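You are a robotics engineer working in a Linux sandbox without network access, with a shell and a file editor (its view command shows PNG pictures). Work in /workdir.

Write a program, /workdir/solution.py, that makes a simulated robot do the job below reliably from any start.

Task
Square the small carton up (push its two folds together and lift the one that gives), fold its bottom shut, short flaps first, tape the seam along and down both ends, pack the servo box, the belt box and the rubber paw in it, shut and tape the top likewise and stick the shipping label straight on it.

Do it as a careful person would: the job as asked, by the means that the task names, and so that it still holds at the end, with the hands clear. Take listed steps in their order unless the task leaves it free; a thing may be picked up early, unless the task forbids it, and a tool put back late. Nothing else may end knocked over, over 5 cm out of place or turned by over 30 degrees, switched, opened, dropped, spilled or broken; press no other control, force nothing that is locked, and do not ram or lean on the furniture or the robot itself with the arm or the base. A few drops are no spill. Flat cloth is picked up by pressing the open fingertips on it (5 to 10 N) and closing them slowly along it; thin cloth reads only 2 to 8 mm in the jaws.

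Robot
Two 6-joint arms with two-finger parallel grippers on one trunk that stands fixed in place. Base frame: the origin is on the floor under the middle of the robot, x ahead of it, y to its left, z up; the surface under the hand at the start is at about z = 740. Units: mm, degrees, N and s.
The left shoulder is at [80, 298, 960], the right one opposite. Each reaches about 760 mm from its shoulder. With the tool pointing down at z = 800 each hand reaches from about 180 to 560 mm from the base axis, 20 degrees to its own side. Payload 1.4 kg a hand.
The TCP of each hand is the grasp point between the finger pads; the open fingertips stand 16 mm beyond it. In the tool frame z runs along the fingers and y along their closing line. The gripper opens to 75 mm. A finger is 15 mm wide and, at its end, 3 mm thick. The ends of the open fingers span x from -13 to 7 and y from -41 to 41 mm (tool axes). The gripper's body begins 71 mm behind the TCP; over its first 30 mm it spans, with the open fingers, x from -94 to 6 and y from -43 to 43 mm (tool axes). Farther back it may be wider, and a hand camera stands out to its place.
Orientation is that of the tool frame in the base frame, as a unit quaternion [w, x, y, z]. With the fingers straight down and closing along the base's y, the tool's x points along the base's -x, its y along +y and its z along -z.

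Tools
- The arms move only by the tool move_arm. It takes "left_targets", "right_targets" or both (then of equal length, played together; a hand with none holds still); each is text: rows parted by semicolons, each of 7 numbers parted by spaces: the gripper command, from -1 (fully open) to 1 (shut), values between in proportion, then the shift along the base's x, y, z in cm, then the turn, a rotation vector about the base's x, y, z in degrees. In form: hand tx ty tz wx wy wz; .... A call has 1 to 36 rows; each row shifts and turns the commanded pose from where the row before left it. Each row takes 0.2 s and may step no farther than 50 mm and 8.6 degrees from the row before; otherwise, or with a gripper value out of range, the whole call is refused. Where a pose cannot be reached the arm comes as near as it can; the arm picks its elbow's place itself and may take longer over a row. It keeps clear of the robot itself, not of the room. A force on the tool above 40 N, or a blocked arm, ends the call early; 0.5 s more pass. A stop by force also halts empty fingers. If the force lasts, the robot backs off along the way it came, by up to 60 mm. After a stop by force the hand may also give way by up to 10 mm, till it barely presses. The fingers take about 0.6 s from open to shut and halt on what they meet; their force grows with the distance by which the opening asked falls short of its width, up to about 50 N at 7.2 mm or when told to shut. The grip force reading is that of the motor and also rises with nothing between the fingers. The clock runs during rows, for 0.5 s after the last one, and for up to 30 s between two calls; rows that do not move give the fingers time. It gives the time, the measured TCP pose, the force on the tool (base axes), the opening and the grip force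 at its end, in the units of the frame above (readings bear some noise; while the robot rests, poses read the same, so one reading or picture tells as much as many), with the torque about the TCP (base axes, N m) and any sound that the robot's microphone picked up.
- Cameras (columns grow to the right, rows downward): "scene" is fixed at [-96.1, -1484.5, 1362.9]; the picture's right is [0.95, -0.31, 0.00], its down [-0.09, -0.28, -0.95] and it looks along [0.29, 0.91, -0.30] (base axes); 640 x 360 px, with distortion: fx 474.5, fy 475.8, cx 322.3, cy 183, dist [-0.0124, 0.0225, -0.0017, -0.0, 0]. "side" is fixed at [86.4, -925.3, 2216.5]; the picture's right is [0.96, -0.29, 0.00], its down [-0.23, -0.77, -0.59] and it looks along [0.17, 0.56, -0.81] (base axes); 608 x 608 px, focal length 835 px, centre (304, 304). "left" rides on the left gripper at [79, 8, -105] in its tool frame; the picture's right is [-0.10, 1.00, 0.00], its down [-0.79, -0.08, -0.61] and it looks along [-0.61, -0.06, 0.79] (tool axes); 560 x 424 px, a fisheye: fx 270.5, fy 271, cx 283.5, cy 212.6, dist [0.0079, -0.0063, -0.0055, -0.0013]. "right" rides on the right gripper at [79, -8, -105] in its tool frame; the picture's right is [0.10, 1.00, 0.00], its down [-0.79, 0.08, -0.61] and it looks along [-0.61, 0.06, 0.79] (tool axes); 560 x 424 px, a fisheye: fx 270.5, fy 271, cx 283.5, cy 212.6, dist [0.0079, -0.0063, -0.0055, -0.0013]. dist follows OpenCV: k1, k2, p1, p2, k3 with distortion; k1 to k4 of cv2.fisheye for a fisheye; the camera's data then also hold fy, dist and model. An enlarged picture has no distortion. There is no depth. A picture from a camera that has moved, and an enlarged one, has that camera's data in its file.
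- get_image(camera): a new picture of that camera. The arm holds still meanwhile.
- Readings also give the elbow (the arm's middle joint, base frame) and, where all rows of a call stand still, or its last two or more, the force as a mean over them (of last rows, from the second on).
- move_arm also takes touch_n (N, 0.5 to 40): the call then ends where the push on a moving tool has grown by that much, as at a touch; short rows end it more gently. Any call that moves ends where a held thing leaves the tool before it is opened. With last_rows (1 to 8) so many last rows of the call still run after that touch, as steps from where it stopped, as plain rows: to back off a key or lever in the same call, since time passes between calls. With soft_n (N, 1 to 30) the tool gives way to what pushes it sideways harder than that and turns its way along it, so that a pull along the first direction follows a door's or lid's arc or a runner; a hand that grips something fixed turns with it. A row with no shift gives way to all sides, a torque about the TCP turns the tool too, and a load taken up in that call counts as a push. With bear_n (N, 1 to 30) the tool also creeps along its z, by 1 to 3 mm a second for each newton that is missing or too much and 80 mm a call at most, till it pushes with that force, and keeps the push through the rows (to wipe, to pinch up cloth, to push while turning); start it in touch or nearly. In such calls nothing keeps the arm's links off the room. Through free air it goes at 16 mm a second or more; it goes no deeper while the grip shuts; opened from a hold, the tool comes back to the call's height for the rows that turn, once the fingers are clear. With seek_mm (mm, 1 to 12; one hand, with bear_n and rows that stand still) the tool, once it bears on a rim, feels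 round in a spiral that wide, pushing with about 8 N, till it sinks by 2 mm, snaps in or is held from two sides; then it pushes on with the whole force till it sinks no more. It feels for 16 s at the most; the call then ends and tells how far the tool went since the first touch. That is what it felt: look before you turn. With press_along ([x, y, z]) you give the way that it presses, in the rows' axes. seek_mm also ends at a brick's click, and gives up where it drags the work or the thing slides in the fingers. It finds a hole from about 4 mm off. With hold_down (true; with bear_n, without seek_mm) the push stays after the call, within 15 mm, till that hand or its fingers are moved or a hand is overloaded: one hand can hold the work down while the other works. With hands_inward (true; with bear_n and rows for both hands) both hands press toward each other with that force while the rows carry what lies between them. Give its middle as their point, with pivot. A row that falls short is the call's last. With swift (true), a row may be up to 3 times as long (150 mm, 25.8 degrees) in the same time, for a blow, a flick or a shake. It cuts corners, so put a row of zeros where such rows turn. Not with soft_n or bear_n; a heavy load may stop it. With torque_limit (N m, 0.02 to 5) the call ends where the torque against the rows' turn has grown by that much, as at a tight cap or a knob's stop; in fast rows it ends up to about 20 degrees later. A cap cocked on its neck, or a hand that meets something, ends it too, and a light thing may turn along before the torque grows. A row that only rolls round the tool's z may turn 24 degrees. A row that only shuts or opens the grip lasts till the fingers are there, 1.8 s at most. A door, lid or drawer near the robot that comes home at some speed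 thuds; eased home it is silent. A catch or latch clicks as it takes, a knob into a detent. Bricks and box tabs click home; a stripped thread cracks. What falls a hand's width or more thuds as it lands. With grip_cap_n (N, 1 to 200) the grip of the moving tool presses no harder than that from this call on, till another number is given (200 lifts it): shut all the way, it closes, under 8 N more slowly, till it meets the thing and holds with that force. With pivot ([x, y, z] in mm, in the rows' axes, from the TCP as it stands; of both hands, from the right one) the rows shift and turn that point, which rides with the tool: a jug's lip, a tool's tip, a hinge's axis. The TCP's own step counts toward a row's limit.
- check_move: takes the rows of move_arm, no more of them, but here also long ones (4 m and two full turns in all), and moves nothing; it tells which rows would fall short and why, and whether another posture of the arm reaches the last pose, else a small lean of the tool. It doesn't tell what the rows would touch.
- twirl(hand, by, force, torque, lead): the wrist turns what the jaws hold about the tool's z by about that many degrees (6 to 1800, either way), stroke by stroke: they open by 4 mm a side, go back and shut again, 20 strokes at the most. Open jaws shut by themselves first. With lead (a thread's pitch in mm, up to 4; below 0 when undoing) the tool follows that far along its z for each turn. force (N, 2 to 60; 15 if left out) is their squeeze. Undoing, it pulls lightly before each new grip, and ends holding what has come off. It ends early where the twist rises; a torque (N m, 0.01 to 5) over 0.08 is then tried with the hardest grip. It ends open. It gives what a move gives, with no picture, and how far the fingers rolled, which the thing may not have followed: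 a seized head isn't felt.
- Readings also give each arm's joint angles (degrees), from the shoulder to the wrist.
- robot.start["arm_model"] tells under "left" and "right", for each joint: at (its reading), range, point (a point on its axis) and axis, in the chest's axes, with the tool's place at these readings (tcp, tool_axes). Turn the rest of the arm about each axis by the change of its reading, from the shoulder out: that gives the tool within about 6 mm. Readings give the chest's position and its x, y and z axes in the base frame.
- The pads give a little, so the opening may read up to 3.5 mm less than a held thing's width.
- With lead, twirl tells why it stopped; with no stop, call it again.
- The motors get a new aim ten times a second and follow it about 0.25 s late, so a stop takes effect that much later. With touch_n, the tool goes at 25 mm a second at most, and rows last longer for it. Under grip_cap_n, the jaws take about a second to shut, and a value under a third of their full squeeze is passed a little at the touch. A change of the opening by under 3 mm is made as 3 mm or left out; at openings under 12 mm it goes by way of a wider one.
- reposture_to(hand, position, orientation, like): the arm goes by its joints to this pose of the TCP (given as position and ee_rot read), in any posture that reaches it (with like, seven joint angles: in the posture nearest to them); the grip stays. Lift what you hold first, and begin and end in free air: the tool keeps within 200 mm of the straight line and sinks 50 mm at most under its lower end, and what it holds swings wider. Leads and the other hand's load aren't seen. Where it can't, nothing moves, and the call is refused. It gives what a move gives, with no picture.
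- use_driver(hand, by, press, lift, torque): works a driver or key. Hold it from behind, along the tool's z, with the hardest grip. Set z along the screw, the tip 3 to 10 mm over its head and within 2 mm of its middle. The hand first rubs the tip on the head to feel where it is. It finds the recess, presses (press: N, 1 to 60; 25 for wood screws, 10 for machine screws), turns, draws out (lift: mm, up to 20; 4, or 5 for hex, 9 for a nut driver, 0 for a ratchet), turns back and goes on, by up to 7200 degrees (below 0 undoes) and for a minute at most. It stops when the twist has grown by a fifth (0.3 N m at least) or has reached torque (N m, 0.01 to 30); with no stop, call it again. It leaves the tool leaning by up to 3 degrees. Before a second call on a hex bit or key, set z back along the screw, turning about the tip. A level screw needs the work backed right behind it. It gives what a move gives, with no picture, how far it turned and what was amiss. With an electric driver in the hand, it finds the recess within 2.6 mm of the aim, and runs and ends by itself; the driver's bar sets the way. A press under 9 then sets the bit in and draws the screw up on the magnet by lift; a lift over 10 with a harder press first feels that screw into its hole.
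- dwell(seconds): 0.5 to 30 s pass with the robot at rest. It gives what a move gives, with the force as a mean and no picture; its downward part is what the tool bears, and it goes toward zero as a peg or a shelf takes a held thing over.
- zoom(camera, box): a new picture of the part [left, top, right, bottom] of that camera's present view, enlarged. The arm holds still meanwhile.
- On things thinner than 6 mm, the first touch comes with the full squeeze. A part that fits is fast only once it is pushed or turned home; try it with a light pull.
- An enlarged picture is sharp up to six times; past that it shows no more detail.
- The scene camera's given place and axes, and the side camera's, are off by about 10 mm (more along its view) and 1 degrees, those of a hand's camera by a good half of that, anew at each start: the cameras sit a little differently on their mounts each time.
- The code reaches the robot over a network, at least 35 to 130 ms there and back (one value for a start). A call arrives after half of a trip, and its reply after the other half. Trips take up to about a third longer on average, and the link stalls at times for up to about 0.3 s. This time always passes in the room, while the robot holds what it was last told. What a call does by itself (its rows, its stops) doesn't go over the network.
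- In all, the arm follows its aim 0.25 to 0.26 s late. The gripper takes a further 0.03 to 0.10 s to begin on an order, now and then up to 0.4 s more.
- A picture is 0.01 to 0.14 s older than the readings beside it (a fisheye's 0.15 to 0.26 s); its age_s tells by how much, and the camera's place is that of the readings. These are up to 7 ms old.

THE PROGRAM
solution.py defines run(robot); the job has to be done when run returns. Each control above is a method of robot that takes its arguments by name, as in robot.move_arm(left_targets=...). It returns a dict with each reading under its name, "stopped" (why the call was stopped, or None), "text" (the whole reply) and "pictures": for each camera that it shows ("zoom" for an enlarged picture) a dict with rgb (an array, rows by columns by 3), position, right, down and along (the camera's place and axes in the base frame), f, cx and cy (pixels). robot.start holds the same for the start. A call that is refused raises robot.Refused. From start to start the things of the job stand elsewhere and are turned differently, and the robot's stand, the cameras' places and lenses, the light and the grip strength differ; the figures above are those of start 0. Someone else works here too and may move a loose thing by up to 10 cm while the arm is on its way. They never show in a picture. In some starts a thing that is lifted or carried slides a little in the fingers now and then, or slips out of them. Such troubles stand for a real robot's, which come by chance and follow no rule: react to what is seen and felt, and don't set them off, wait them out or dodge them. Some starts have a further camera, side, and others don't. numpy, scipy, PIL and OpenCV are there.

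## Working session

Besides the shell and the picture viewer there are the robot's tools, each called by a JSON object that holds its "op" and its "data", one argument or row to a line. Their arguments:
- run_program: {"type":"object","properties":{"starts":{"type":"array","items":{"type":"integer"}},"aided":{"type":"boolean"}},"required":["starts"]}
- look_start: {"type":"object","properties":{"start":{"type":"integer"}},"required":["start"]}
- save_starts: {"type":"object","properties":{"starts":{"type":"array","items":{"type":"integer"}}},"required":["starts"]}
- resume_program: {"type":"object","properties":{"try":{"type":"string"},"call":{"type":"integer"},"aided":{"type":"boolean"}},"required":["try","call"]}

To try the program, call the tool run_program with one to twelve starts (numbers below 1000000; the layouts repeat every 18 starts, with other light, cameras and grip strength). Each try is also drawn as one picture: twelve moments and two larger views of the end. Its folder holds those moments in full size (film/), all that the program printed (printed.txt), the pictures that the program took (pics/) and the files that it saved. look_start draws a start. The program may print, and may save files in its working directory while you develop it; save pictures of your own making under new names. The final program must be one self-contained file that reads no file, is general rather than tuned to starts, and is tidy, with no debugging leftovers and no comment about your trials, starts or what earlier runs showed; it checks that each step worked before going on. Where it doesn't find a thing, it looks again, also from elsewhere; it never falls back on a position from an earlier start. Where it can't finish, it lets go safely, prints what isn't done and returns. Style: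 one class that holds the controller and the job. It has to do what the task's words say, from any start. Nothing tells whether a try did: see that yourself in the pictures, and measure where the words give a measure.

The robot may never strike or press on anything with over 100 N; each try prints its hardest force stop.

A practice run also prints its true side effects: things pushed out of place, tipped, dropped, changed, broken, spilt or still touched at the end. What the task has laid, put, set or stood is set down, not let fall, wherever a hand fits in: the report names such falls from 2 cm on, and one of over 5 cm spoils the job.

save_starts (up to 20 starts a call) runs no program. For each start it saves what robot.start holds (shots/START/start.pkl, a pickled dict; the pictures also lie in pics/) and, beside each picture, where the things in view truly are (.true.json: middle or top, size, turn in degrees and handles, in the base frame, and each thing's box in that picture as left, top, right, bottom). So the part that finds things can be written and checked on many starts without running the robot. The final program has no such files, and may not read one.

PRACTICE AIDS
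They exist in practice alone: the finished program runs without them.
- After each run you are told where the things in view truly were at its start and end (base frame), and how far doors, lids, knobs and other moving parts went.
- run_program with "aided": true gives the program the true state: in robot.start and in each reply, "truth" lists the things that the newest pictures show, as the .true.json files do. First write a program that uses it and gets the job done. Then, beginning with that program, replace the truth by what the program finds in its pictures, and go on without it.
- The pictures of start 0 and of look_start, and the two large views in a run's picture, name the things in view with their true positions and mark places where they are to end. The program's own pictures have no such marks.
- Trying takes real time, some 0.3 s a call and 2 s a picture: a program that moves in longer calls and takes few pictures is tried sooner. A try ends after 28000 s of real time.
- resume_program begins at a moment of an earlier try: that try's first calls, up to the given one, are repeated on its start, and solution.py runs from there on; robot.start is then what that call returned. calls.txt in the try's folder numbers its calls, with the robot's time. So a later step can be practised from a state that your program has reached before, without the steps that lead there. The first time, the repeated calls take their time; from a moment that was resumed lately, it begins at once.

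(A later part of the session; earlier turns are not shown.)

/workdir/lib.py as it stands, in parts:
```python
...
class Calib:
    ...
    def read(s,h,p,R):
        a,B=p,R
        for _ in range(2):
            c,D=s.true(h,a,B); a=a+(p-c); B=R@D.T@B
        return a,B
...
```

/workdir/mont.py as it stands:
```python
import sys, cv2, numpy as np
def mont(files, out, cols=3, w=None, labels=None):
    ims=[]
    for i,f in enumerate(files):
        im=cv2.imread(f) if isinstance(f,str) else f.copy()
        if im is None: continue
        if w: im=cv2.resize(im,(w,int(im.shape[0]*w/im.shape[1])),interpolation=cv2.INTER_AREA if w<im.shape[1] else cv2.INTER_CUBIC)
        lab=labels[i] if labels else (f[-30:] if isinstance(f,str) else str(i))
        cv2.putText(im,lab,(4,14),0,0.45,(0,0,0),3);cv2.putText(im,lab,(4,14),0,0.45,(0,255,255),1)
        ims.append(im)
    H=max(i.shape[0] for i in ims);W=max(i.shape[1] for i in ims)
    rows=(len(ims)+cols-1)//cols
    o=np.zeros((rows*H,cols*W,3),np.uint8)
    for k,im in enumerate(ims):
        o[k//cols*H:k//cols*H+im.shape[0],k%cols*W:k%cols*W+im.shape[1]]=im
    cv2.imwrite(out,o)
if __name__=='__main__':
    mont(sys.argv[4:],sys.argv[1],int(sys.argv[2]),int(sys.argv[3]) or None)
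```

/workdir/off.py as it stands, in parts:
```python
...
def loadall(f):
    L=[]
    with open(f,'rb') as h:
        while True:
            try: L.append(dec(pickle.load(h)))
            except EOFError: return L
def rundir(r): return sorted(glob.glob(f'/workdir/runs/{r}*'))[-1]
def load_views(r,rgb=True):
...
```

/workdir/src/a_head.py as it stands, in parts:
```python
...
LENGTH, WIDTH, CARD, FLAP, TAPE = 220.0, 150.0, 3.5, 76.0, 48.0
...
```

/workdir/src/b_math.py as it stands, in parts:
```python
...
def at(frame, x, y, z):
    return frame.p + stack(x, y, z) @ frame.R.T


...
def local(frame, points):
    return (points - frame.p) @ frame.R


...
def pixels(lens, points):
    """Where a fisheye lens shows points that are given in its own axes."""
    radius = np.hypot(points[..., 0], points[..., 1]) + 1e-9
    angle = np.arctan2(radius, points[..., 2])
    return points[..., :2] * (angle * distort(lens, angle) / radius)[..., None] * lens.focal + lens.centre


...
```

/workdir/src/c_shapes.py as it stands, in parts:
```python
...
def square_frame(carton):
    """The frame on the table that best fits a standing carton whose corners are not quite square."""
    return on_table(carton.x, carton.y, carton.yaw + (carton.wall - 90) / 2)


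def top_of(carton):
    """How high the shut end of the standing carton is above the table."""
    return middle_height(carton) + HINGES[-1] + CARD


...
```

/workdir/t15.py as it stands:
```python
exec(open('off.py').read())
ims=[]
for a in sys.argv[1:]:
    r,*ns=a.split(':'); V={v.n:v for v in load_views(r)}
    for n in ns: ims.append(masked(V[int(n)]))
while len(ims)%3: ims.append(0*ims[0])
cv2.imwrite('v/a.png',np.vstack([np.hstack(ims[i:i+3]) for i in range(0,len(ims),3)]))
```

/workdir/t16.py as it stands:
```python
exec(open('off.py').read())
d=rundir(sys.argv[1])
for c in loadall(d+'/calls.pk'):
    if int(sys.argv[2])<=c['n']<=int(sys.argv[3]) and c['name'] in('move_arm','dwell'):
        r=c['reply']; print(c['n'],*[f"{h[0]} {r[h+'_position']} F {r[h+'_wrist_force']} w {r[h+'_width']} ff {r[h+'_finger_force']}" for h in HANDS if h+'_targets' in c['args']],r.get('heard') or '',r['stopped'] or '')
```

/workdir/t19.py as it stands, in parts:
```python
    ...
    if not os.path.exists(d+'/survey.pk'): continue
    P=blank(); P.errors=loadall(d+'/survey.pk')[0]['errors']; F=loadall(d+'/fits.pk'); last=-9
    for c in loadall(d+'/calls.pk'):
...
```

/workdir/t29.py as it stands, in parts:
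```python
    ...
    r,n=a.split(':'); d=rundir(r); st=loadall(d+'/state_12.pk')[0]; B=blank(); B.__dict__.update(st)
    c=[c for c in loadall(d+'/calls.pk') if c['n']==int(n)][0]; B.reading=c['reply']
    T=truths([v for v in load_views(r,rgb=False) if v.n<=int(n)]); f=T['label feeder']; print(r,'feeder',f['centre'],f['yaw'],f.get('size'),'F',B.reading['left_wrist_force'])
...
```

```bash
cd /workdir && cat > t40.py <<'E'
exec(open('off.py').read())
d=rundir(sys.argv[1])
for c in loadall(d+'/calls.pk'):
    if c['n'] in map(int,sys.argv[2:]):
        print(c['n'],c['name'])
        for k,v in c['args'].items(): print('  ',k,str(v).replace('; ','\n      ').replace(';','\n      ') if len(str(v))>0 else v)
        print(c['reply']['text'][:1500])
E
python3 t40.py 083_start71 143 | cut -c1-400; python3 t40.py 083_start55 889 | cut -c1-400
```

```text
143 move_arm
   right_targets 1.0000 0.0965 0.0861 1.0608 1.1843 -1.6295 0.0004
      1.0000 0.6332 -0.6262 0.0059 0.0191 1.2209 4.4109
      1.0000 0.6332 -0.6262 0.0059 0.0191 1.2209 4.4109
      1.0000 0.6332 -0.6262 0.0059 0.0191 1.2209 4.4109
      1.0000 0.6332 -0.6262 0.0059 0.0191 1.2209 4.4109
      1.0000 0.6332 -0.6262 0.0059 0.0191 1.2209 4.4109
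      1.0000 0.6332 -0.6262 0.0059 0.0191 1.2209 4.4109
      1.0000 0.8577 -0.3157 -0.0043 0.7801 0.5274 4.3663
      1.0000 0.8577 -0.3157 -0.0043 0.7801 0.5274 4.3663
      1.0000 0.8577 -0.3157 -0.0043 0.7801 0.5274 4.3663
      1.0000 0.8577 -0.3157 -0.0043 0.7801 0.5274 4.3663
      1.0000 0.8577 -0.3157 -0.0043 0.7801 0.5274 4.3663
      1.0000 0.8577 -0.3157 -0.0043 0.7801 0.5274 4.3663
      1.0000 0.9126 0.0565 -0.0055 0.7897 0.1736 4.3826
      1.0000 0.9126 0.0565 -0.0055 0.7897 0.1736 4.3826
      1.0000 0.9126 0.0565 -0.0055 0.7897 0.1736 4.3826
      1.0000 0.9126 0.0565 -0.0055 0.7897 0.1736 4.3826
      1.0000 0.9126 0.0565 -0.0055 0.7897 0.1736 4.3826
      1.0000 0.9126 0.0565 -0.0055 0.7897 0.1736 4.3826
      1.0000 0.8006 0.4179 -0.0159 0.7772 -1.2258 4.4454
      1.0000 0.8006 0.4179 -0.0159 0.7772 -1.2258 4.4454
      1.0000 0.8006 0.4179 -0.0159 0.7772 -1.2258 4.4454
      1.0000 0.8006 0.4179 -0.0159 0.7772 -1.2258 4.4454
      1.0000 0.8006 0.4179 -0.0159 0.7772 -1.2258 4.4454
      1.0000 0.8006 0.4179 -0.0159 0.7772 -1.2258 4.4454
time: 341.4
left_position: [345.5, 70.5, 1103.9]
left_ee_rot: [-0.075, -0.479, 0.785, -0.384]
left_wrist_force: [0.5, -0.2, -0.5]
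left_moment: [-0.01, 0.0, 0.02]
left_width: 0.0
left_finger_force: 46.1
left_joint angles: [17.9, -6.2, 0.0, 101.4, 52.1, 55.5, 91.1]
left_elbow: [52.0, 302.9, 1221.9]
right_position: [462.3, -171.7, 981.1]
right_ee_rot: [0.076, -0.157, 0.984, -0.026]
right_wrist_force: [3.0, 1.3, 1.1]
right_moment: [0.06, -0.03, -0.02]
right_width: 2.6
right_finger_force: 60.1
right_joint angles: [19.3, 39.2, 0.0, 50.7, 81.9, 94.4, 0.9]
right_elbow: [236.1, -238.1, 1164.9]
right joints allow a turn about the tool's z of: [120.0, -120.0]
chest position: [0.0, -0.0, 959.9]
chest axes: [[1.0, 0.0, 0.0], [0.0, 1.0, 0.0], [0.0, 0.0, 1.0]]
stops so far: 1, the hardest at 40 N
stopped in row 21 (right hand): the force on the tool passed its limit at 40 N (the readings are from after the stop); the commanded pose is now the measured one
889 move_arm
   right_targets 1.0000 -0.7870 0.8064 0.0543 0.0364 -0.0367 -0.0183
      1.0000 -0.7870 0.8064 0.0543 0.0364 -0.0367 -0.0183
      1.0000 -0.7870 0.8064 0.0543 0.0364 -0.0367 -0.0183
      1.0000 -0.7870 0.8064 0.0543 0.0364 -0.0367 -0.0183
      1.0000 -0.7870 0.8064 0.0543 0.0364 -0.0367 -0.0183
      1.0000 -0.7870 0.8064 0.0543 0.0364 -0.0367 -0.0183
      1.0000 0.7985 -0.7675 -0.0022 0.0604 -0.0305 0.0178
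      1.0000 0.7985 -0.7675 -0.0022 0.0604 -0.0305 0.0178
      1.0000 0.7985 -0.7675 -0.0022 0.0604 -0.0305 0.0178
      1.0000 0.7985 -0.7675 -0.0022 0.0604 -0.0305 0.0178
      1.0000 0.7985 -0.7675 -0.0022 0.0604 -0.0305 0.0178
      1.0000 0.7985 -0.7675 -0.0022 0.0604 -0.0305 0.0178
      1.0000 0.7985 -0.7675 -0.0022 0.0604 -0.0305 0.0178
      1.0000 0.7985 -0.7675 -0.0022 0.0604 -0.0305 0.0178
      1.0000 0.7985 -0.7675 -0.0022 0.0604 -0.0305 0.0178
      1.0000 0.6330 0.6169 -0.0425 -0.0349 0.0492 -0.0115
      1.0000 0.6330 0.6169 -0.0425 -0.0349 0.0492 -0.0115
      1.0000 0.6330 0.6169 -0.0425 -0.0349 0.0492 -0.0115
      1.0000 -0.7975 0.7666 0.0017 -0.0619 0.0269 -0.0158
      1.0000 -0.7975 0.7666 0.0017 -0.0619 0.0269 -0.0158
      1.0000 -0.7975 0.7666 0.0017 -0.0619 0.0269 -0.0158
      1.0000 -0.7975 0.7666 0.0017 -0.0619 0.0269 -0.0158
      1.0000 -0.7975 0.7666 0.0017 -0.0619 0.0269 -0.0158
      1.0000 -0.7975 0.7666 0.0017 -0.0619 0.0269 -0.0158
      1.0000 -0.7975 0.7666 0.0017 -0.0619 0.0269 -0.0158
      1.0000 -0.7975 0.7666 0.0017 -0.0619 0.0269 -0.0158
      1.0000 -0.7975 0.7666 0.0017 -0.0619 0.0269 -0.0158
      1.0000 -0.7617 -0.7364 0.0513 0.0484 -0.0485 0.0080
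      1.0000 -0.7617 -0.7364 0.0513 0.0484 -0.0485 0.0080
      1.0000 -0.7617 -0.7364 0.0513 0.0484 -0.0485 0.0080
      1.0000 -0.7617 -0.7364 0.0513 0.0484 -0.0485 0.0080
      1.0000 -0.7617 -0.7364 0.0513 0.0484 -0.0485 0.0080
      1.0000 0.7997 -0.7687 -0.0027 0.0582 -0.0342 0.0199
      1.0000 0.7997 -0.7687 -0.0027 0.0582 -0.0342 0.0199
      1.0000 0.7997 -0.7687 -0.0027 0.0582 -0.0342 0.0199
      1.0000 0.7997 -0.7687 -0.0027 0.0582 -0.0342 0.0199
time: 1791.5
left_position: [438.8, -4.1, 863.9]
left_ee_rot: [0.06, 0.384, 0.833, -0.394]
left_wrist_force: [0.1, -0.1, 1.0]
left_moment: [-0.02, 0.06, -0.01]
left_width: 0.0
left_finger_force: 45.5
left_joint angles: [25.7, 53.4, 0.0, 61.7, 54.8, 43.9, -19.5]
left_elbow: [268.9, 199.0, 1118.1]
right_position: [450.9, -122.4, 859.2]
right_ee_rot: [0.0, 0.344, 0.907, 0.241]
right_wrist_force: [0.5, -0.7, 1.1]
right_moment: [0.04, -0.05, -0.03]
right_width: 0.0
right_finger_force: 0.0
right_joint angles: [11.0, 31.9, 0.0, 98.7, 33.8, 66.5, 55.9]
right_elbow: [216.9, -269.1, 1184.2]
right joints allow a turn about the tool's z of: [60.0, -180.0]
chest position: [0.1, -0.1, 960.2]
chest axes: [[1.0, 0.0, 0.0], [0.0, 1.0, 0.0], [0.0, 0.0, 1.0]]
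stops so far: 1, the hardest at 40 N
stopped in row 25 (right hand): the force on the tool passed its limit at 40 N (the readings are from after the stop); the commanded pose is now the measured one
```

```bash
cd /workdir && cat > t41.py <<'E'
import sys,glob,re,collections
for d in sorted(glob.glob(f'runs/{sys.argv[1]}_*')):
    steps=[(int(m[2]),m[1]) for m in re.finditer(r'== (\d+) .* call (\d+)',open(d+'/notes.txt').read())]
    out=collections.OrderedDict()
    for l in open(d+'/moves.txt'):
        n,f=l.split()[:2]; st=[s for c,s in steps if c<int(n)][-1]
        for m in re.finditer(r'\| (.) at .*? lag (.*?) F',l):
            v=[float(x) for x in m[2].split()]; t=sum(x*x for x in v[3:])**.5
            if t>3.5: out[(st,f,m[1])]=max(t,out.get((st,f,m[1]),0))
    print(d[-7:],' '.join(f'{k[0]}:{k[1]}:{k[2]}={v:.0f}' for k,v in out.items()))
E
python3 t41.py 083; python3 t41.py 080; python3 t16.py 083_start71 139 139;  python3 t40.py 083_start71 139 | grep -i "right_joint"; python3 t40.py 083_start71 141 | grep -i "right_joint"
```

```text
start54 
start55 16:run_tape:r=4
start57 
start60 5:carry:r=5
start61 5:carry:r=9
start62 
start63 
start64 
start65 
start66 
start69 5:carry:r=4
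start71 5:carry:r=10
start36 5:carry:r=6 12:set_down:l=11
start37 12:set_down:l=11
start38 5:carry:r=7 12:set_down:l=11
start39 5:carry:r=4 12:set_down:l=4
start40 12:set_down:l=11 16:run_tape:r=4
start41 12:set_down:l=11
start42 5:carry:r=6 12:set_down:l=8
start46 5:carry:r=6 12:set_down:l=11
start47 8:run_tape:r=4 12:set_down:l=11
start49 8:run_tape:r=4 12:set_down:l=8 16:run_tape:r=4
start50 12:set_down:l=8 16:run_tape:r=4
start52 12:set_down:l=11
139 r [302.4, -109.5, 1010.9] F [-0.9, -2.0, -1.9] w 40.1 ff 0.1  
right_joint angles: [38.3, 7.7, 0.0, 88.0, 85.1, 104.9, 99.3]
right_joint angles: [36.3, 15.9, 0.0, 88.2, 85.2, 105.2, 96.9]
```

```bash
cd /workdir && ls runs/083_start55 | tr '\n' ' ' | cut -c1-900; echo; grep -n "tape seen\|spot label\|^==" runs/083_start55/notes.txt | cut -c1-160 | tail -30;  grep -n "tape seen" runs/083_start63/notes.txt
```

```text
047_s0.jpg 061_s1.jpg 090_s2.jpg 115_s3.jpg 146_s4.jpg 159_s5.jpg 237_s6.jpg 292_s7.jpg 450_s8.jpg 488_s9.jpg 503_s10.jpg 518_s11.jpg 614_s12.jpg 628_s13.jpg 701_s14.jpg 756_s15.jpg 834_s16.jpg 899_s17.jpg 913_s18.jpg calls.pk calls.txt film film.png fits.pk moves.txt notes.txt pics printed.txt solution.py state_0.pk state_1.pk state_10.pk state_11.pk state_12.pk state_13.pk state_14.pk state_15.pk state_16.pk state_17.pk state_18.pk state_2.pk state_3.pk state_4.pk state_5.pk state_6.pk state_7.pk state_8.pk state_9.pk state_end.pk survey.pk views.pk 

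1:== 0 survey the table call 0 t 0.0 cpu 1
6:== 1 lay the tape gun ready call 48 t 133.8 cpu 26
10:== 2 lay the flat carton out call 62 t 162.6 cpu 28
14:== 3 square the carton up call 91 t 219.9 cpu 32
18:== 4 stand it on its top call 116 t 272.8 cpu 35
22:== 5 turn the carton to shut its bottom call 147 t 333.2 cpu 39
25:== 6 fold the short flaps of the bottom call 160 t 360.3 cpu 42
30:== 7 fold the long flaps of the bottom call 238 t 510.3 cpu 51
35:== 8 tape the bottom call 293 t 622.5 cpu 59
41:372   tape seen True False
47:450   tape seen True True
49:== 9 tip the carton over call 451 t 935.2 cpu 67
53:== 10 stand it on its bottom call 489 t 1008.8 cpu 71
56:== 11 turn it for packing call 504 t 1037.3 cpu 74
59:== 12 pack the servo box, the belt box and the rubber paw call 519 t 1061.8 cpu 77
60:521   spot label True 552 231 815 -1.0 (114, 76, 0) ([556.0, 227.0, 815.0], -91.0, 0)
77:== 13 turn the carton to shut its top call 615 t 1249.5 cpu 93
80:== 14 fold the short flaps of the top call 629 t 1280.6 cpu 98
85:== 15 fold the long flaps of the top call 702 t 1419.4 cpu 107
90:== 16 tape the top call 757 t 1523.7 cpu 114
96:834   tape seen True True
98:== 17 stick the label on call 835 t 1678.8 cpu 118
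99:837   spot label True 551 231 815 -1.0 (114, 76, 0) ([556.0, 227.0, 815.0], -91.0, 0)
103:899   spot label True 420 -119 841 -45.5 (114, 76, 0) ([425.0, -124.0, 840.0], -135.0, 0)
105:== 18 put the tape gun back call 900 t 1808.2 cpu 121
40:359   tape seen True True
88:734   tape seen False False
94:810   tape seen True True
```

```bash
cd /workdir && python3 t15.py 083_start55:899:834:372:450 083_start63:734:810 2>&1 | tail -3; python3 -c "
from PIL import Image; print(Image.open('/workdir/v/a.png').size)"
```

```text
(1680, 848)
```

View /workdir/v/a.png

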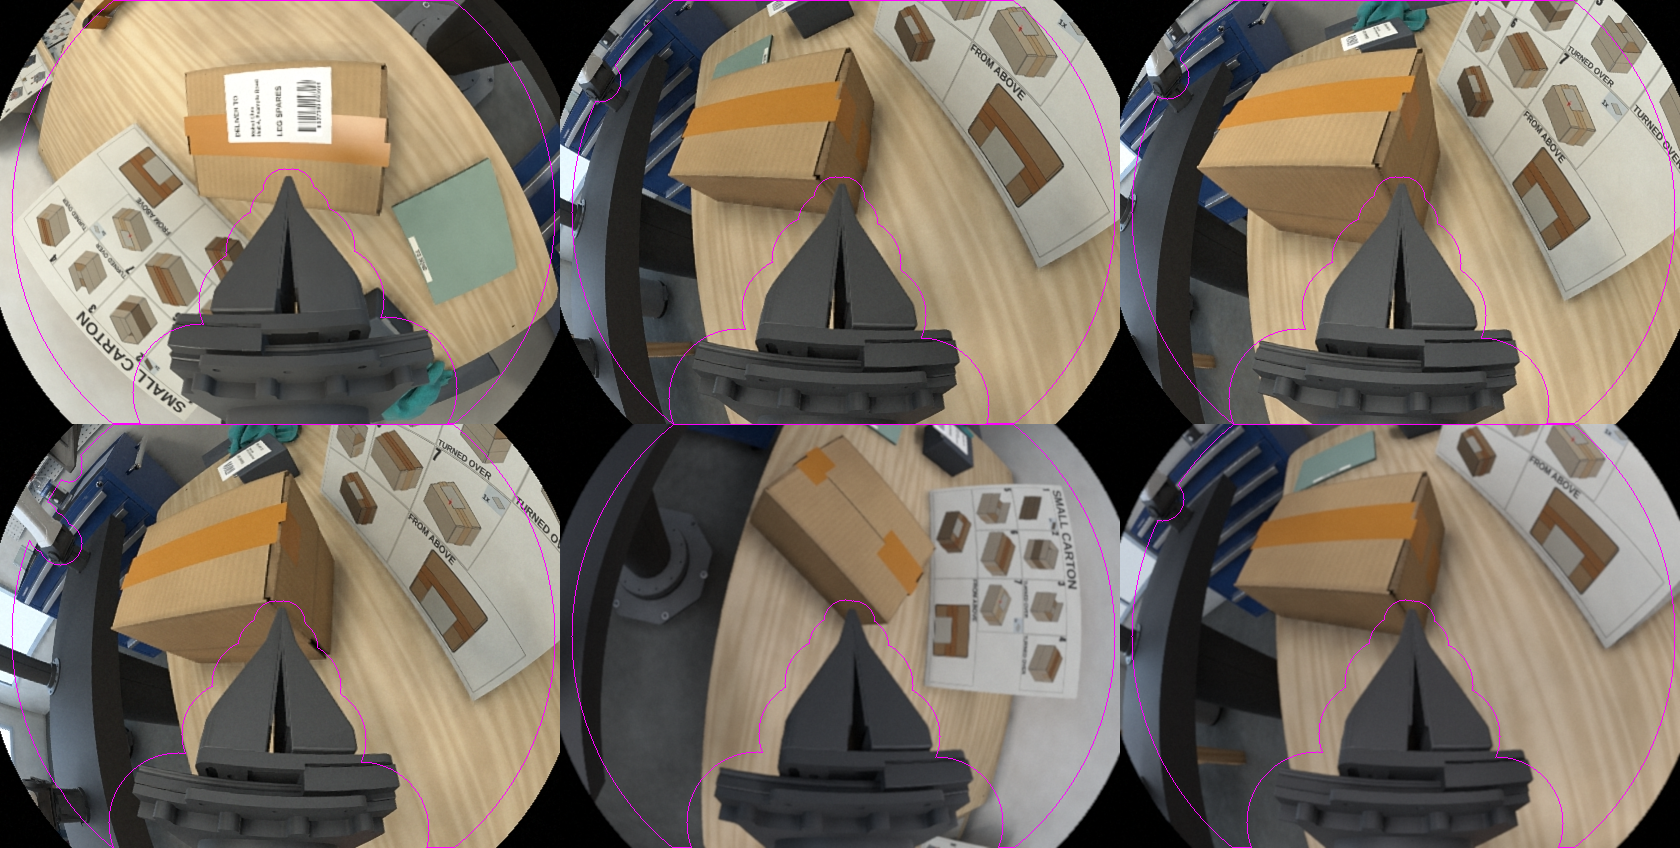

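```bash
cd /workdir && awk '$1>=680 && $1<=726' runs/083_start63/moves.txt | cut -c1-150; echo; awk '$1>=755 && $1<=800' runs/083_start63/moves.txt | cut -c1-150;
```

```text
682 run_tape | r at 553 -140 812 miss 2 0 -0 lag 1 0 -0 -0 -0 -0 F 5 -0 -2 w 21.8 
683 run_tape | r at 544 -132 812 miss 2 -2 -1 lag 3 -1 -1 -0 -0 -0 F 7 -0 -4 w 21.8 
684 run_tape | r at 542 -131 812 miss 0 -1 -0 lag 3 -1 -1 -0 -0 -0 F 6 0 -4 w 21.8 
685 stick | r at 540 -128 812 miss -6 2 -1 lag 2 -2 -1 -0 0 -0 F 5 -2 -5 w 21.8 
686 stick | r at 538 -128 813 miss -4 2 -2 lag 2 -2 -2 -0 1 -0 F 5 -2 -4 w 21.8 rip
687 run_tape | r at 537 -127 818 miss -5 2 2 lag 2 -2 -1 -0 1 -0 F 4 -3 -6 w 21.8 rip
688 run_tape | r at 537 -127 827 miss -6 2 1 lag 1 -3 -1 -0 1 0 F 5 -2 -7 w 21.8 
689 run_tape | r at 539 -130 832 miss -7 5 2 lag 1 -3 -1 -0 1 0 F 1 0 -6 w 21.8 
690 run_tape | r at 529 -122 853 miss -1 -1 0 lag 3 -1 -1 -0 1 0 F 2 -1 -6 w 21.8 
691 run_tape | r at 498 -109 851 miss 15 -5 3 lag 7 -2 -0 -0 -0 -0 F 2 0 -5 w 21.8 
692 run_tape | r at 499 -108 847 miss 12 -5 1 lag 13 -5 -0 -1 -2 -1 F -1 0 4 w 21.8 rip
693 run_tape | r at 490 -101 847 miss 5 -3 1 lag 16 -6 -0 -1 -2 -1 F 3 -0 5 w 21.8 rip
694 withdraw | l at 388 -36 856 miss 3 -4 8 lag 0 0 0 0 0 0 F -1 1 -1 w 29.6 
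695 hold_flap | l at 406 16 869 miss 1 -4 -3 lag 0 0 0 0 0 0 F -2 0 0 w 0.0 
696 hold_flap | l at 409 15 858 miss -1 -2 -7 lag -1 -1 -3 0 0 0 F 1 0 2 w 0.0 
697 hold_flap | l at 403 19 841 miss 4 -6 1 lag 1 -3 -2 0 0 0 F -2 2 9 w 0.0 
698 hold_flap | l at 403 19 840 miss 4 -6 2 lag 3 -6 -2 0 0 0 F -0 2 15 w 0.0 
699 run_tape | r at 473 -87 847 miss 1 -3 1 lag 16 -8 -0 -1 -2 -1 F 3 0 5 w 21.8 rip
700 run_tape | r at 457 -76 847 miss -8 -0 1 lag 12 -8 -0 -1 -2 -1 F 2 0 4 w 21.8 
701 run_tape | r at 430 -58 848 miss -6 -3 1 lag 9 -10 -0 -1 -1 -1 F 2 1 5 w 21.8 
702 run_tape | r at 397 -40 849 miss -1 -5 -0 lag 9 -12 -0 -1 -1 -2 F 2 -1 4 w 21.8 
703 run_tape | r at 371 -24 850 miss -0 -5 -2 lag 9 -14 -0 -2 -1 -2 F 3 -0 5 w 21.8 snap
704 run_tape | r at 356 -16 850 miss -2 -3 -2 lag 7 -16 -0 -2 -1 -2 F -0 -3 4 w 21.8 rip
705 run_tape | r at 347 -13 851 miss -3 -1 -3 lag 6 -16 -0 -2 -1 -2 F 1 -2 3 w 21.8 
706 run_tape | r at 342 -11 855 miss -1 -1 -3 lag 3 -1 -1 -2 -1 -2 F 0 -3 -4 w 21.8 
707 run_tape | r at 315 11 853 miss 4 -9 -1 lag 4 -4 -1 -2 -1 -2 F 0 -1 -3 w 21.8 
708 run_tape | r at 316 4 824 miss 1 -2 2 lag 4 -4 -1 -1 -1 -2 F -1 -1 -3 w 21.8 
709 run_tape | r at 318 2 822 miss 3 -1 2 lag 5 -5 0 -1 -1 -1 F 0 0 -2 w 21.8 
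710 stick | r at 328 -11 821 miss -2 9 2 lag 7 -2 1 -0 -1 -0 F -3 3 -6 w 21.8 
711 stick | r at 329 -11 820 miss -4 8 3 lag 8 1 3 1 -0 0 F -4 5 -5 w 21.8 rip
712 run_tape | r at 330 -9 809 miss -5 6 -1 lag 9 2 2 1 -0 0 F -4 2 -1 w 21.8 
713 run_tape | r at 331 -8 787 miss -5 5 1 lag 9 3 3 1 -1 1 F -4 3 -0 w 21.8 rip, snap, rip
714 run_tape | r at 333 -2 791 miss -8 -1 -3 lag 8 1 1 1 -0 0 F -2 1 -8 w 21.8 rip
715 run_tape | r at 334 -1 793 miss -9 -1 -4 lag 7 -2 -1 0 0 0 F -2 4 -7 w 21.8 snap
716 run_tape | r at 312 7 790 miss -4 0 2 lag 7 -2 -1 0 0 0 F 1 -1 -5 w 21.8 
717 withdraw | l at 403 46 919 miss 2 -4 7 lag 0 0 0 0 0 0 F -2 0 -1 w 0.0 
719 run_tape | r at 305 13 884 miss -3 -2 2 lag 7 -2 -1 0 0 0 F 0 1 -6 w 21.8 
722 bring_gun_back | r at 416 -476 838 miss 2 3 -6 lag 2 2 -5 1 0 0 F -1 1 -3 w 21.8 
723 bring_gun_back | r at 414 -472 831 miss 4 -1 1 lag 5 1 -4 1 0 0 F -2 1 -3 w 21.8 
724 bring_gun_back | r at 418 -473 831 miss 0 0 1 lag 5 2 -3 2 0 0 F -4 3 -2 w 21.8 
725 bring_gun_back | r at 413 -589 789 miss -2 -1 -2 lag 4 1 -5 2 0 0 F -4 4 -3 w 21.8 
726 lay_gun | r at 420 -590 769 miss -9 -1 -7 lag 4 1 -5 2 0 0 F -2 1 1 w 21.8 

756 run_tape | r at 557 -128 808 miss 3 -0 3 lag 2 -0 2 -0 -1 -0 F 7 0 -4 w 21.8 
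757 run_tape | r at 550 -123 811 miss 2 0 0 lag 3 -0 2 -1 -1 -0 F 4 0 -4 w 21.8 
758 run_tape | r at 547 -121 811 miss 0 0 0 lag 3 -0 3 -1 -1 -1 F 5 -2 -4 w 21.8 
759 stick | r at 546 -117 811 miss -7 2 -0 lag 2 -1 2 -0 -0 -0 F 7 -2 -3 w 21.8 
760 stick | r at 544 -116 811 miss -5 1 1 lag 2 -2 3 -0 0 -0 F 6 -2 -4 w 21.8 rip
761 run_tape | r at 543 -115 820 miss -5 1 -0 lag 1 -3 3 -0 1 -0 F 6 -2 -6 w 21.8 rip
762 run_tape | r at 543 -115 828 miss -5 1 -0 lag 1 -4 3 -0 1 -0 F 4 -2 -7 w 21.8 
763 run_tape | r at 544 -118 832 miss -7 4 2 lag 1 -4 3 -0 1 -0 F -2 -1 -7 w 21.8 
764 run_tape | r at 535 -111 854 miss -1 -1 -1 lag 3 -0 3 -0 1 -0 F -1 0 -6 w 21.8 
765 run_tape | r at 507 -97 852 miss 12 -6 1 lag 7 -2 3 -1 -0 -1 F 2 0 -3 w 21.8 
766 run_tape | r at 505 -95 847 miss 12 -6 1 lag 12 -5 3 -1 -2 -1 F 3 0 5 w 21.8 rip
767 run_tape | r at 495 -88 848 miss 6 -3 0 lag 16 -6 3 -1 -2 -1 F 4 -1 6 w 21.8 rip
768 withdraw | l at 373 -26 856 miss 4 -3 8 lag 0 0 0 0 0 0 F -1 -1 -2 w 30.0 
769 hold_flap | l at 416 31 869 miss 1 -3 -3 lag 0 0 0 0 0 0 F -4 1 -0 w 0.0 
770 hold_flap | l at 418 30 858 miss -2 -2 -7 lag -1 -1 -3 0 0 0 F 3 -0 1 w 0.0 
771 hold_flap | l at 413 34 842 miss 3 -6 1 lag 1 -3 -2 0 0 0 F 2 2 10 w 0.0 
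772 hold_flap | l at 413 34 840 miss 3 -6 2 lag 2 -6 -2 0 0 0 F -2 2 14 w 0.0 
773 run_tape | r at 481 -74 848 miss -1 -4 0 lag 15 -8 3 -2 -2 -1 F 2 -1 5 w 21.8 rip
774 run_tape | r at 463 -61 848 miss -7 -2 0 lag 12 -9 3 -1 -2 -1 F 2 -0 6 w 21.8 rip
775 run_tape | r at 436 -44 849 miss -5 -3 -0 lag 9 -10 3 -1 -2 -2 F 3 0 4 w 21.8 rip
776 run_tape | r at 406 -26 849 miss -2 -3 -1 lag 8 -12 3 -2 -1 -2 F 1 -0 6 w 21.8 rip
777 run_tape | r at 381 -11 850 miss -3 -2 -2 lag 7 -13 3 -2 -1 -2 F 1 -2 5 w 21.8 rip
778 run_tape | r at 365 -3 851 miss -4 1 -3 lag 5 -13 3 -2 -1 -2 F 1 -0 4 w 21.8 rip
779 run_tape | r at 355 2 851 miss -2 1 -3 lag 4 -12 3 -2 -1 -2 F 0 -3 3 w 21.8 rip
780 run_tape | r at 353 6 856 miss -3 -1 -4 lag 3 -0 3 -2 -1 -2 F 0 -3 -5 w 21.8 
781 run_tape | r at 327 28 854 miss 1 -9 -2 lag 3 -3 2 -2 -1 -2 F 1 -3 -4 w 21.8 
782 run_tape | r at 326 23 826 miss -0 -3 1 lag 3 -4 2 -1 -1 -2 F 1 0 -3 w 21.8 
783 run_tape | r at 328 17 822 miss 2 1 2 lag 4 -3 3 -1 -1 -1 F -1 2 -5 w 21.8 
784 stick | r at 336 7 819 miss -1 7 4 lag 5 -1 5 -0 -1 -1 F -2 3 -4 w 21.8 
785 stick | r at 337 7 819 miss -3 7 4 lag 7 1 7 1 -1 -0 F -4 4 -6 w 21.8 rip
786 run_tape | r at 339 10 810 miss -4 5 -2 lag 7 2 6 1 -1 0 F -5 3 -2 w 21.8 
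787 run_tape | r at 339 10 791 miss -5 4 -2 lag 8 2 5 1 -1 0 F -4 2 0 w 21.8 rip, snap, rip
788 run_tape | r at 342 16 792 miss -7 -2 -3 lag 6 -0 3 1 -0 0 F -2 5 -8 w 21.8 
789 run_tape | r at 342 16 793 miss -8 -2 -4 lag 5 -2 1 0 -0 -0 F -1 3 -7 w 21.8 
790 run_tape | r at 341 16 793 miss -6 -2 -5 lag 3 -5 -1 -0 0 -0 F -2 2 -3 w 21.8 snap
791 run_tape | r at 319 24 789 miss -1 1 3 lag 3 -5 -1 -0 0 -0 F -0 -1 -6 w 21.8 
792 withdraw | l at 412 60 920 miss 2 -3 7 lag 0 0 0 0 0 0 F -1 -0 -1 w 0.0 
794 run_tape | r at 312 28 882 miss -1 1 4 lag 3 -5 -1 -0 0 -0 F 0 0 -6 w 21.8 
797 bring_gun_back | r at 418 -476 838 miss -0 3 -6 lag -0 2 -5 1 0 -0 F -2 1 -3 w 21.8 
798 bring_gun_back | r at 417 -475 832 miss 1 2 -0 lag 1 4 -5 2 1 0 F -3 2 -3 w 21.8 
799 bring_gun_back | r at 429 -589 787 miss -0 -2 -0 lag 1 2 -5 2 1 0 F -5 5 -2 w 21.8 
800 lay_gun | r at 429 -590 760 miss 0 -0 2 lag 1 2 -5 2 1 0 F 2 -1 0 w 21.8 
```

```bash
cd /workdir && awk '$1>=316 && $1<=362' runs/083_start55/moves.txt | cut -c1-150; grep -n "def see_tape" -A32 src/e_see.py; sed -n 480,492p src/f_job.py
```

```text
316 run_tape | r at 562 -177 884 miss -2 1 2 lag -1 1 1 -0 -0 -0 F 5 -1 -3 w 21.8 
317 run_tape | r at 553 -172 886 miss -1 1 -1 lag -2 1 1 -0 -0 -0 F 4 -1 -3 w 21.8 
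318 run_tape | r at 550 -168 886 miss -2 0 -0 lag -3 1 1 -0 -0 -0 F 7 -1 -2 w 21.8 
319 stick | r at 545 -166 886 miss -6 3 -0 lag -3 1 1 0 0 -0 F 7 -3 -2 w 21.8 
320 stick | r at 543 -165 886 miss -4 2 -0 lag -3 1 1 0 0 -0 F 6 -4 -3 w 21.8 rip
321 run_tape | r at 543 -165 896 miss -5 3 -1 lag -3 1 -0 0 0 0 F 4 -3 -5 w 21.8 rip
322 run_tape | r at 543 -164 902 miss -5 2 -0 lag -3 1 -0 1 1 0 F 6 -4 -5 w 21.8 
323 run_tape | r at 541 -164 915 miss -3 2 -7 lag -3 1 -0 1 1 0 F 1 -1 -2 w 21.8 
324 run_tape | r at 539 -159 936 miss -5 -0 -9 lag -3 1 1 1 1 0 F 5 -2 -1 w 21.8 
325 run_tape | r at 508 -144 927 miss 11 -6 0 lag 1 -1 1 0 -0 -0 F 3 -1 -2 w 21.8 
326 run_tape | r at 506 -145 920 miss 11 -4 2 lag 7 -2 1 -0 -2 -0 F 3 -0 6 w 21.8 rip
327 run_tape | r at 496 -136 920 miss 5 -3 2 lag 9 -4 1 -1 -2 -1 F 3 -1 3 w 21.8 rip
328 withdraw | l at 397 -75 927 miss 2 -3 9 lag 0 0 0 0 0 0 F -1 1 -1 w 30.4 
329 hold_flap | l at 417 -16 943 miss -0 -4 -2 lag 0 0 0 0 0 0 F -6 1 -2 w 0.0 
330 hold_flap | l at 417 -17 932 miss -1 -3 -6 lag -0 -1 -2 0 0 0 F -0 -1 1 w 0.0 
331 hold_flap | l at 413 -14 914 miss 4 -6 3 lag 1 -4 -1 0 0 0 F -2 3 8 w 0.0 
332 hold_flap | l at 413 -14 912 miss 4 -6 4 lag 3 -6 0 0 0 0 F -4 3 14 w 0.0 
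333 run_tape | r at 479 -123 920 miss 1 -2 3 lag 10 -5 1 -1 -3 -1 F 3 -0 5 w 21.8 rip
334 run_tape | r at 461 -109 919 miss -5 -1 3 lag 8 -6 1 -1 -2 -1 F 2 -0 5 w 21.8 rip
335 run_tape | r at 436 -94 919 miss -5 -0 3 lag 5 -6 1 -1 -2 -1 F 3 -1 4 w 21.8 rip
336 run_tape | r at 408 -75 920 miss -4 -2 2 lag 3 -7 1 -1 -1 -1 F 2 2 6 w 21.8 rip
337 run_tape | r at 381 -59 921 miss -2 -2 1 lag 2 -8 1 -1 -1 -2 F -1 -0 6 w 21.8 rip
338 run_tape | r at 365 -51 922 miss -3 0 1 lag 1 -8 1 -1 -1 -2 F 1 -1 4 w 21.8 rip
339 run_tape | r at 356 -46 922 miss -2 1 1 lag -0 -7 1 -1 -1 -2 F -0 -3 0 w 21.8 rip
340 run_tape | r at 351 -44 927 miss -1 1 -0 lag -3 1 1 -1 -1 -2 F 0 -2 -6 w 21.8 
341 run_tape | r at 327 -24 926 miss 2 -5 1 lag -2 -0 1 -1 -1 -1 F 1 -2 -5 w 21.8 
342 run_tape | r at 327 -26 903 miss -1 -2 -2 lag -2 -1 0 -0 -1 -1 F 1 -0 -3 w 21.8 
343 run_tape | r at 329 -30 899 miss 1 0 -0 lag -2 -1 0 -0 -1 -1 F -0 2 -3 w 21.8 
344 stick | r at 336 -39 897 miss -1 6 1 lag -1 1 1 0 -0 0 F -2 3 -4 w 21.8 
345 stick | r at 338 -38 898 miss -3 5 -1 lag -0 2 0 0 -0 1 F -3 5 -3 w 21.8 rip
346 run_tape | r at 341 -40 884 miss -6 7 -1 lag 0 3 -0 1 -0 1 F -4 3 -2 w 21.8 rip
347 run_tape | r at 340 -40 862 miss -5 7 1 lag 1 4 0 1 -0 1 F -6 1 -3 w 21.8 rip
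348 run_tape | r at 342 -35 860 miss -7 2 2 lag 1 4 1 1 0 1 F -2 0 -6 w 21.8 
349 run_tape | r at 343 -36 863 miss -8 3 -1 lag 0 3 1 1 0 1 F -2 1 -4 w 21.8 
350 run_tape | r at 342 -33 863 miss -7 -0 -1 lag -1 1 0 0 0 1 F -3 2 -5 w 21.8 snap
351 run_tape | r at 322 -20 868 miss -4 -2 -3 lag -1 1 0 0 0 1 F -1 -3 -5 w 21.8 
352 withdraw | l at 415 12 994 miss 1 -4 4 lag 0 0 0 0 0 0 F -3 0 -4 w 0.0 
354 run_tape | r at 317 -15 960 miss -6 -3 0 lag -1 1 0 0 0 1 F 2 -0 -6 w 21.8 
357 bring_gun_back | r at 425 -477 839 miss -7 4 -7 lag -5 3 -5 1 1 -1 F 0 -1 -2 w 21.8 
358 bring_gun_back | r at 420 -474 833 miss -2 1 -1 lag -7 4 -6 1 1 -1 F 1 -1 -3 w 21.8 
359 bring_gun_back | r at 376 -630 788 miss 0 -2 -1 lag -7 3 -7 1 1 -1 F -0 2 -4 w 21.8 
360 lay_gun | r at 375 -632 761 miss 1 0 1 lag -7 3 -7 1 1 -1 F 1 -1 1 w 21.8 
362 withdraw | r at 372 -633 851 miss -4 -3 8 lag 0 0 0 0 0 0 F 0 1 -2 w 66.0 
138:    def see_tape(self):
139-        """Look whether tape runs along the seam of the shut carton and down both of its end walls."""
140-        self.carton = self.carton._replace(flaps=np.full(4, 90.0), taped=True)
141-        views = self.see_carton()
142-        frame, top = square_frame(self.carton), top_of(self.carton)
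143-
144-        def shown(runs):
145-            return np.array([tape_shown(view, self.carton, runs) for view in views])
146-        if not self.carton.taped or (shown(np.linspace(-100, 100, 9)).max(0) > 0).sum() < 7:
147-            self.carton = self.carton._replace(taped=False)
148-            self.fit_carton(views)
149-        self.sealed = self.carton.taped
150-        for hand, bearings in (('left', (180, 205)), ('right', (-50, -35))):
151-            runs = SIDE[hand] * (LENGTH / 2 + CARD + vec(15, 30))
152-            for bearing in bearings:
153-                if self.sealed and shown(runs).max(0).min() < 1:
154-                    wall = at(frame, SIDE[hand] * LENGTH / 2, 0, top - 20)
155-                    views.append(self.look(hand, wall, yaw_of(frame) + bearing, 40, 260))
156-            self.sealed = self.sealed and shown(runs).max(0).min() > 0
157-
158-    def spot(self, view, thing, near, within):
159-        """Note where a view shows a thing that lies near a point and at its height, and tell whether it does."""
160-        length, width, height = thing.size
161-        best, base = 1.2, near[2]
162-        for size in [thing.size] + [(length, height, width)] * (thing.corners is block_corners and height > 0):
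163-            fits = blobs_like(view, thing, size, base, view.tint - self.wood[view.hand])
164-            quality = np.maximum(1 - fits[:, 3] / 3.5, 0) * (norm(fits[:, :2] - near[:2]) < within)
165-            votes = ((cdist(fits[:, :2], fits[:, :2]) < 8) @ quality + quality) * (1 if size == thing.size else 0.7)
166-            if votes.max() > best:
167-                best, (x, y, yaw, _) = votes.max(), fits[votes.argmax()]
168-                self.sights[thing.name] = Sight(vec(x, y, base), spin(Z, yaw), size)
169-        return best > 1.2
170-
    def press_shut(self):
        """Press both long flaps down with the left hand's two fingertips, and keep them so."""
        frame, top = square_frame(self.carton), top_of(self.carton)
        R = jaw_axes(way(frame, 0.7, 0, -1), frame.R[:, 1], -frame.R[:, 0])
        self.opening['left'] = OPEN
        self.travel(left=Aim(at(frame, -40, 0, top + 80), R))
        self.settle(left=Aim(at(frame, -40, 0, top + 62), R))
        for height, force, opening in ((47, 0, OPEN), (30, 6, OPEN), (15, 10, 60), (5, 13, 38), (1, 15, 30)):
            self.opening['left'] = opening
            self.drive(gain=0.4, left=Aim(at(frame, -40, 0, top + height), R, force=-force * Z))
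        self.carton = self.carton._replace(flaps=np.full(4, 90.0))

    def holding_aim(self, height, force=0):
```

```bash
cd /workdir && cat > t42.py <<'E'
import sys,glob,re
for d in sorted(sum([glob.glob(f'runs/{a}_*') for a in sys.argv[1:]],[])):
    out=[];cur=None;last=-99
    for l in open(d+'/moves.txt'):
        w=l.split()
        if w[1] in('run_tape','stick'):
            if int(w[0])-last>15: cur=[];out.append(cur)
            last=int(w[0]); h=l.split(' w ')[-1].split(None,1); h=h[1] if len(h)>1 else ''
            cur.append(('|' if w[1]=='stick' else '')+(''.join(x.strip()[0] for x in h.split(',')).replace('s','S') if h.strip() else '.'))
    for c in out: print(d[-11:],' '.join(c[3:]))
E
python3 t42.py 080 083
```

```text
080_start36 |. |r r . . . . r r r r rr r r r r . . . . |. |r r r . S . .
080_start36 |. |r r . . . . r r r r rr r r r r . . . . |. |r . rSr . . S . .
080_start37 |. |r . r r . . r r r r rr r r r r . . . . |. |r r r . . S . .
080_start37 |. |r r . . . . r r r r rr r r r r . . . . |. |r r r Sr . S
080_start38 |. |r r . r . . r r r r r r r r r . . . . |. |r r r . . S . .
080_start38 |. |r r . . . . r r r r rr r r r r . . . . |. |r r rSr . . S . .
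080_start39 |. |r r . . . . r r r r r r r r r . . . . |. |. |r r r . . S . .
080_start39 |. |r r . . . . r . rr r r r r r r . . . . |. |r . rSr . . S . .
080_start40 |. |r r . . . . r r r r r r r r r . . . . |. |r . r . S . .
080_start40 |. |r r . . . . r r r r r r r r r . . . . |. |r . rSr r . S . .
080_start41 |. |r r . . . . r r r r r r r r r . . . . |. |r . r . . S . .
080_start41 |. |r r . . . . r r r r r r r r r . . . . |. |. |r . rSr r S . .
080_start42 |. |r r . . . . r r r r rr r r r r . . . . |. |r . r . . S . .
080_start46 |. |r r . r . . r r r r r r r r r . . . . |. |r . r . . S . .
080_start46 |. |r r . . . . r r r r r r r r r . . . . |. |r . rSr . . S . .
080_start47 |. |r r . r . . r r r r rr r r r . . . . . |. |. |r . r . . S . .
080_start49 |. |r r . r . . r r r r rr r r r r . . . . |. |r . r . S . .
080_start49 |. |r r . . . . r r r r rr r r r r . . . . |r . . . . S . .
080_start50 |. |r r . r . . r r r r r rr r r r . . . . |. |r r r . S . .
080_start50 |. |r r . . . . r r r r r r r r r . . . . |. |r . rSr . . S . .
080_start52 |. |r r . . . . r r r r r r r r r . . . . |. |r . r . . S . .
080_start52 |r . r . . . r r r r r r r r r . . . . |. |r . rSr r S . .
083_start54 |. |r r . r . . r r r r rr r r r r . . . . |. |r . r . S . .
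083_start54 |. |r r . . . . r r r r rr r r r r . . . . |. |r . rSr . . S . .
083_start55 |. |r r . . . . r r r r r r r r r . . . . |. |r r r . . S . .
083_start55 |. |r r . r . . r r r r r r r r r . . . . |. |r r r . . S . .
083_start55 |. |r r . . . . r r r r r r r r r . . . . |. |r r rSr . . S . .
083_start57 |. |r r . r . . r r r r rr r r r r . . . . |. |r . r . . S . .
083_start57 |. |r r . . . . r r r r r r rr r r . . . . |. |r . rSr . . S . .
083_start60 |. |r r . . . . r r r r rr r r r r . . . . |. |r r r . . S . .
083_start60 |. |r r . . . . r r r r rr r r r r . . . . |. |r . rSr . . S . .
083_start61 |. |r r . . . . r r r r r r r r r . . . . |. |r r r . . S . .
083_start61 |. |r r . . . . r r r r rr r r r . . . . . |. |r r r Sr . S
083_start62 |. |r r . . . . r r r r r r r r . . . . . |. |. |r r r . . S . .
083_start62 |. |r r . . . . r r r r rr r r r . . . . . |. |. |r r rSr . . S . .
083_start63 |. |r . r . . . r r r r rr r r r r . . . . |. |r . r . . S . .
083_start63 |. |r r . . . . r r r . . . S r . . . . . |. |r . rSr r S . .
083_start63 |. |r r . . . . r r r r r r r r r . . . . |. |r . rSr . . S . .
083_start64 |. |r r . . . . r r r r rr r r r r . . . . |. |r . r . . S . .
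083_start64 |. |r r . . . . r r r r r r r r r . . . . |. |r . rSr . . S . .
083_start65 |. |r r . . . . r . r r r r r r r . . . . |. |r . r . . S . .
083_start65 |. |r . r . . . r r r r r r r r r . . . . |. |r . rSr . . S . .
083_start66 |. |r r . . . . r r r r r r r r r . . . . |. |r . r . . S . .
083_start66 |. |r r . . . . r r r r r r r r r . . . . |. |r . rSr . . S . .
083_start69 |. |r r . . . . r r r r r r r r r . . . . |. |. |r r r . . S . .
083_start69 |. |r r . . . . r r r r rr r r r . . . . . |. |. |r . rSr . . S . .
083_start71 |. |r r . . . . r r r r rr r r r r . . . . |. |r r r . . S . .
083_start71 |. |r r . . . . r r r r rr r r r r . . . . |. |r . rSr . . S . .
```

```bash
cd /workdir && cat t15.py; grep -n "tape seen" -B3 runs/083_start57/notes.txt | cut -c1-140; ls runs/083_start57/film; ls runs/083_start57/pics | awk -F_ '$1>720 && $1<760' | tr '\n' ' '
```

```text
exec(open('off.py').read())
ims=[]
for a in sys.argv[1:]:
    r,*ns=a.split(':'); V={v.n:v for v in load_views(r)}
    for n in ns: ims.append(masked(V[int(n)]))
while len(ims)%3: ims.append(0*ims[0])
cv2.imwrite('v/a.png',np.vstack([np.hstack(ims[i:i+3]) for i in range(0,len(ims),3)]))
38-313   in hand [2.2 0.  2.3] [0.  0.7 0. ] False
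39-362   gun True 383 -566 34 0 ([394.0, -564.0, 769.0], 34.0, 0)
40-366   carton 0.35 guess 422 -73 -32 88 90 90 90 90 fit 424 -69 -31 87 90 90 90 90 true 434 -67 -31 87 99 100 90 90 z 864 0.4s
41:368   tape seen True True
--
84-685   in hand [-0.3  0.  -0.4] [ 0.  -1.9  0. ] False
85-734   gun True 382 -565 34 0 ([393.0, -561.0, 769.0], 35.0, 0)
86-738   carton 0.40 guess 427 -73 -32 94 90 90 90 90 fit 421 -63 -32 93 90 90 90 90 true 433 -61 -32 93 99 99 90 90 z 790 0.5s
87:740   tape seen True True
00_0s.png
01_44s.png
02_124s.png
03_170s.png
04_269s.png
05_382s.png
06_600s.png
07_835s.png
08_1027s.png
09_1200s.png
10_1481s.png
11_1697s.png
721_zoom.json 721_zoom.png 731_right.json 731_right.png 733_right.json 733_right.png 742_right.json 742_right.png 
```

```bash
cd /workdir && cat > t43.py <<'E'
exec(open('off.py').read())
# close-ups of the far-end tab from the see_tape views
ims=[]
for a in sys.argv[1:]:
    d=rundir(a); ns=[int(l.split()[0]) for l in open(d+'/notes.txt') if 'tape seen' in l]; V=load_views(a)
    for n in ns:
        vs=[v for v in V if n-7<=v.n<=n and v.hand=='left']
        if not vs: continue
        v=vs[-1]; c=[f['after'] for f in loadall(d+'/fits.pk') if max(f['views'])<=n][-1]
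        fr=square_frame(c); top=top_of(c)
        yy,zz=np.meshgrid(np.linspace(80,-80,240),np.linspace(12,-108,180))
        P=at(fr,-LENGTH/2-CARD,yy,top+zz); uv=pixels(v,local(v,P)).astype(np.float32)
        im=cv2.remap(v.rgb[:,:,::-1],uv[...,0],uv[...,1],cv2.INTER_CUBIC); im=np.clip(im*(110/np.median(im.mean(-1))),0,255).astype(np.uint8)
        for z in range(0,101,10): cv2.line(im,(0,int((12+z)*1.5)),(14 if z%50==0 else 6,int((12+z)*1.5)),(255,255,0))
        cv2.putText(im,f'{a[-2:]}:{n}',(20,12),0,.45,(255,255,255)); ims.append(im)
while len(ims)%6: ims.append(0*ims[0])
cv2.imwrite('v/a.png',np.vstack([np.hstack(ims[i:i+6]) for i in range(0,len(ims),6)]))
E
python3 t43.py $(ls -d runs/083_* | cut -d/ -f2) 2>&1 | tail -3
```

```text
(no output)
```

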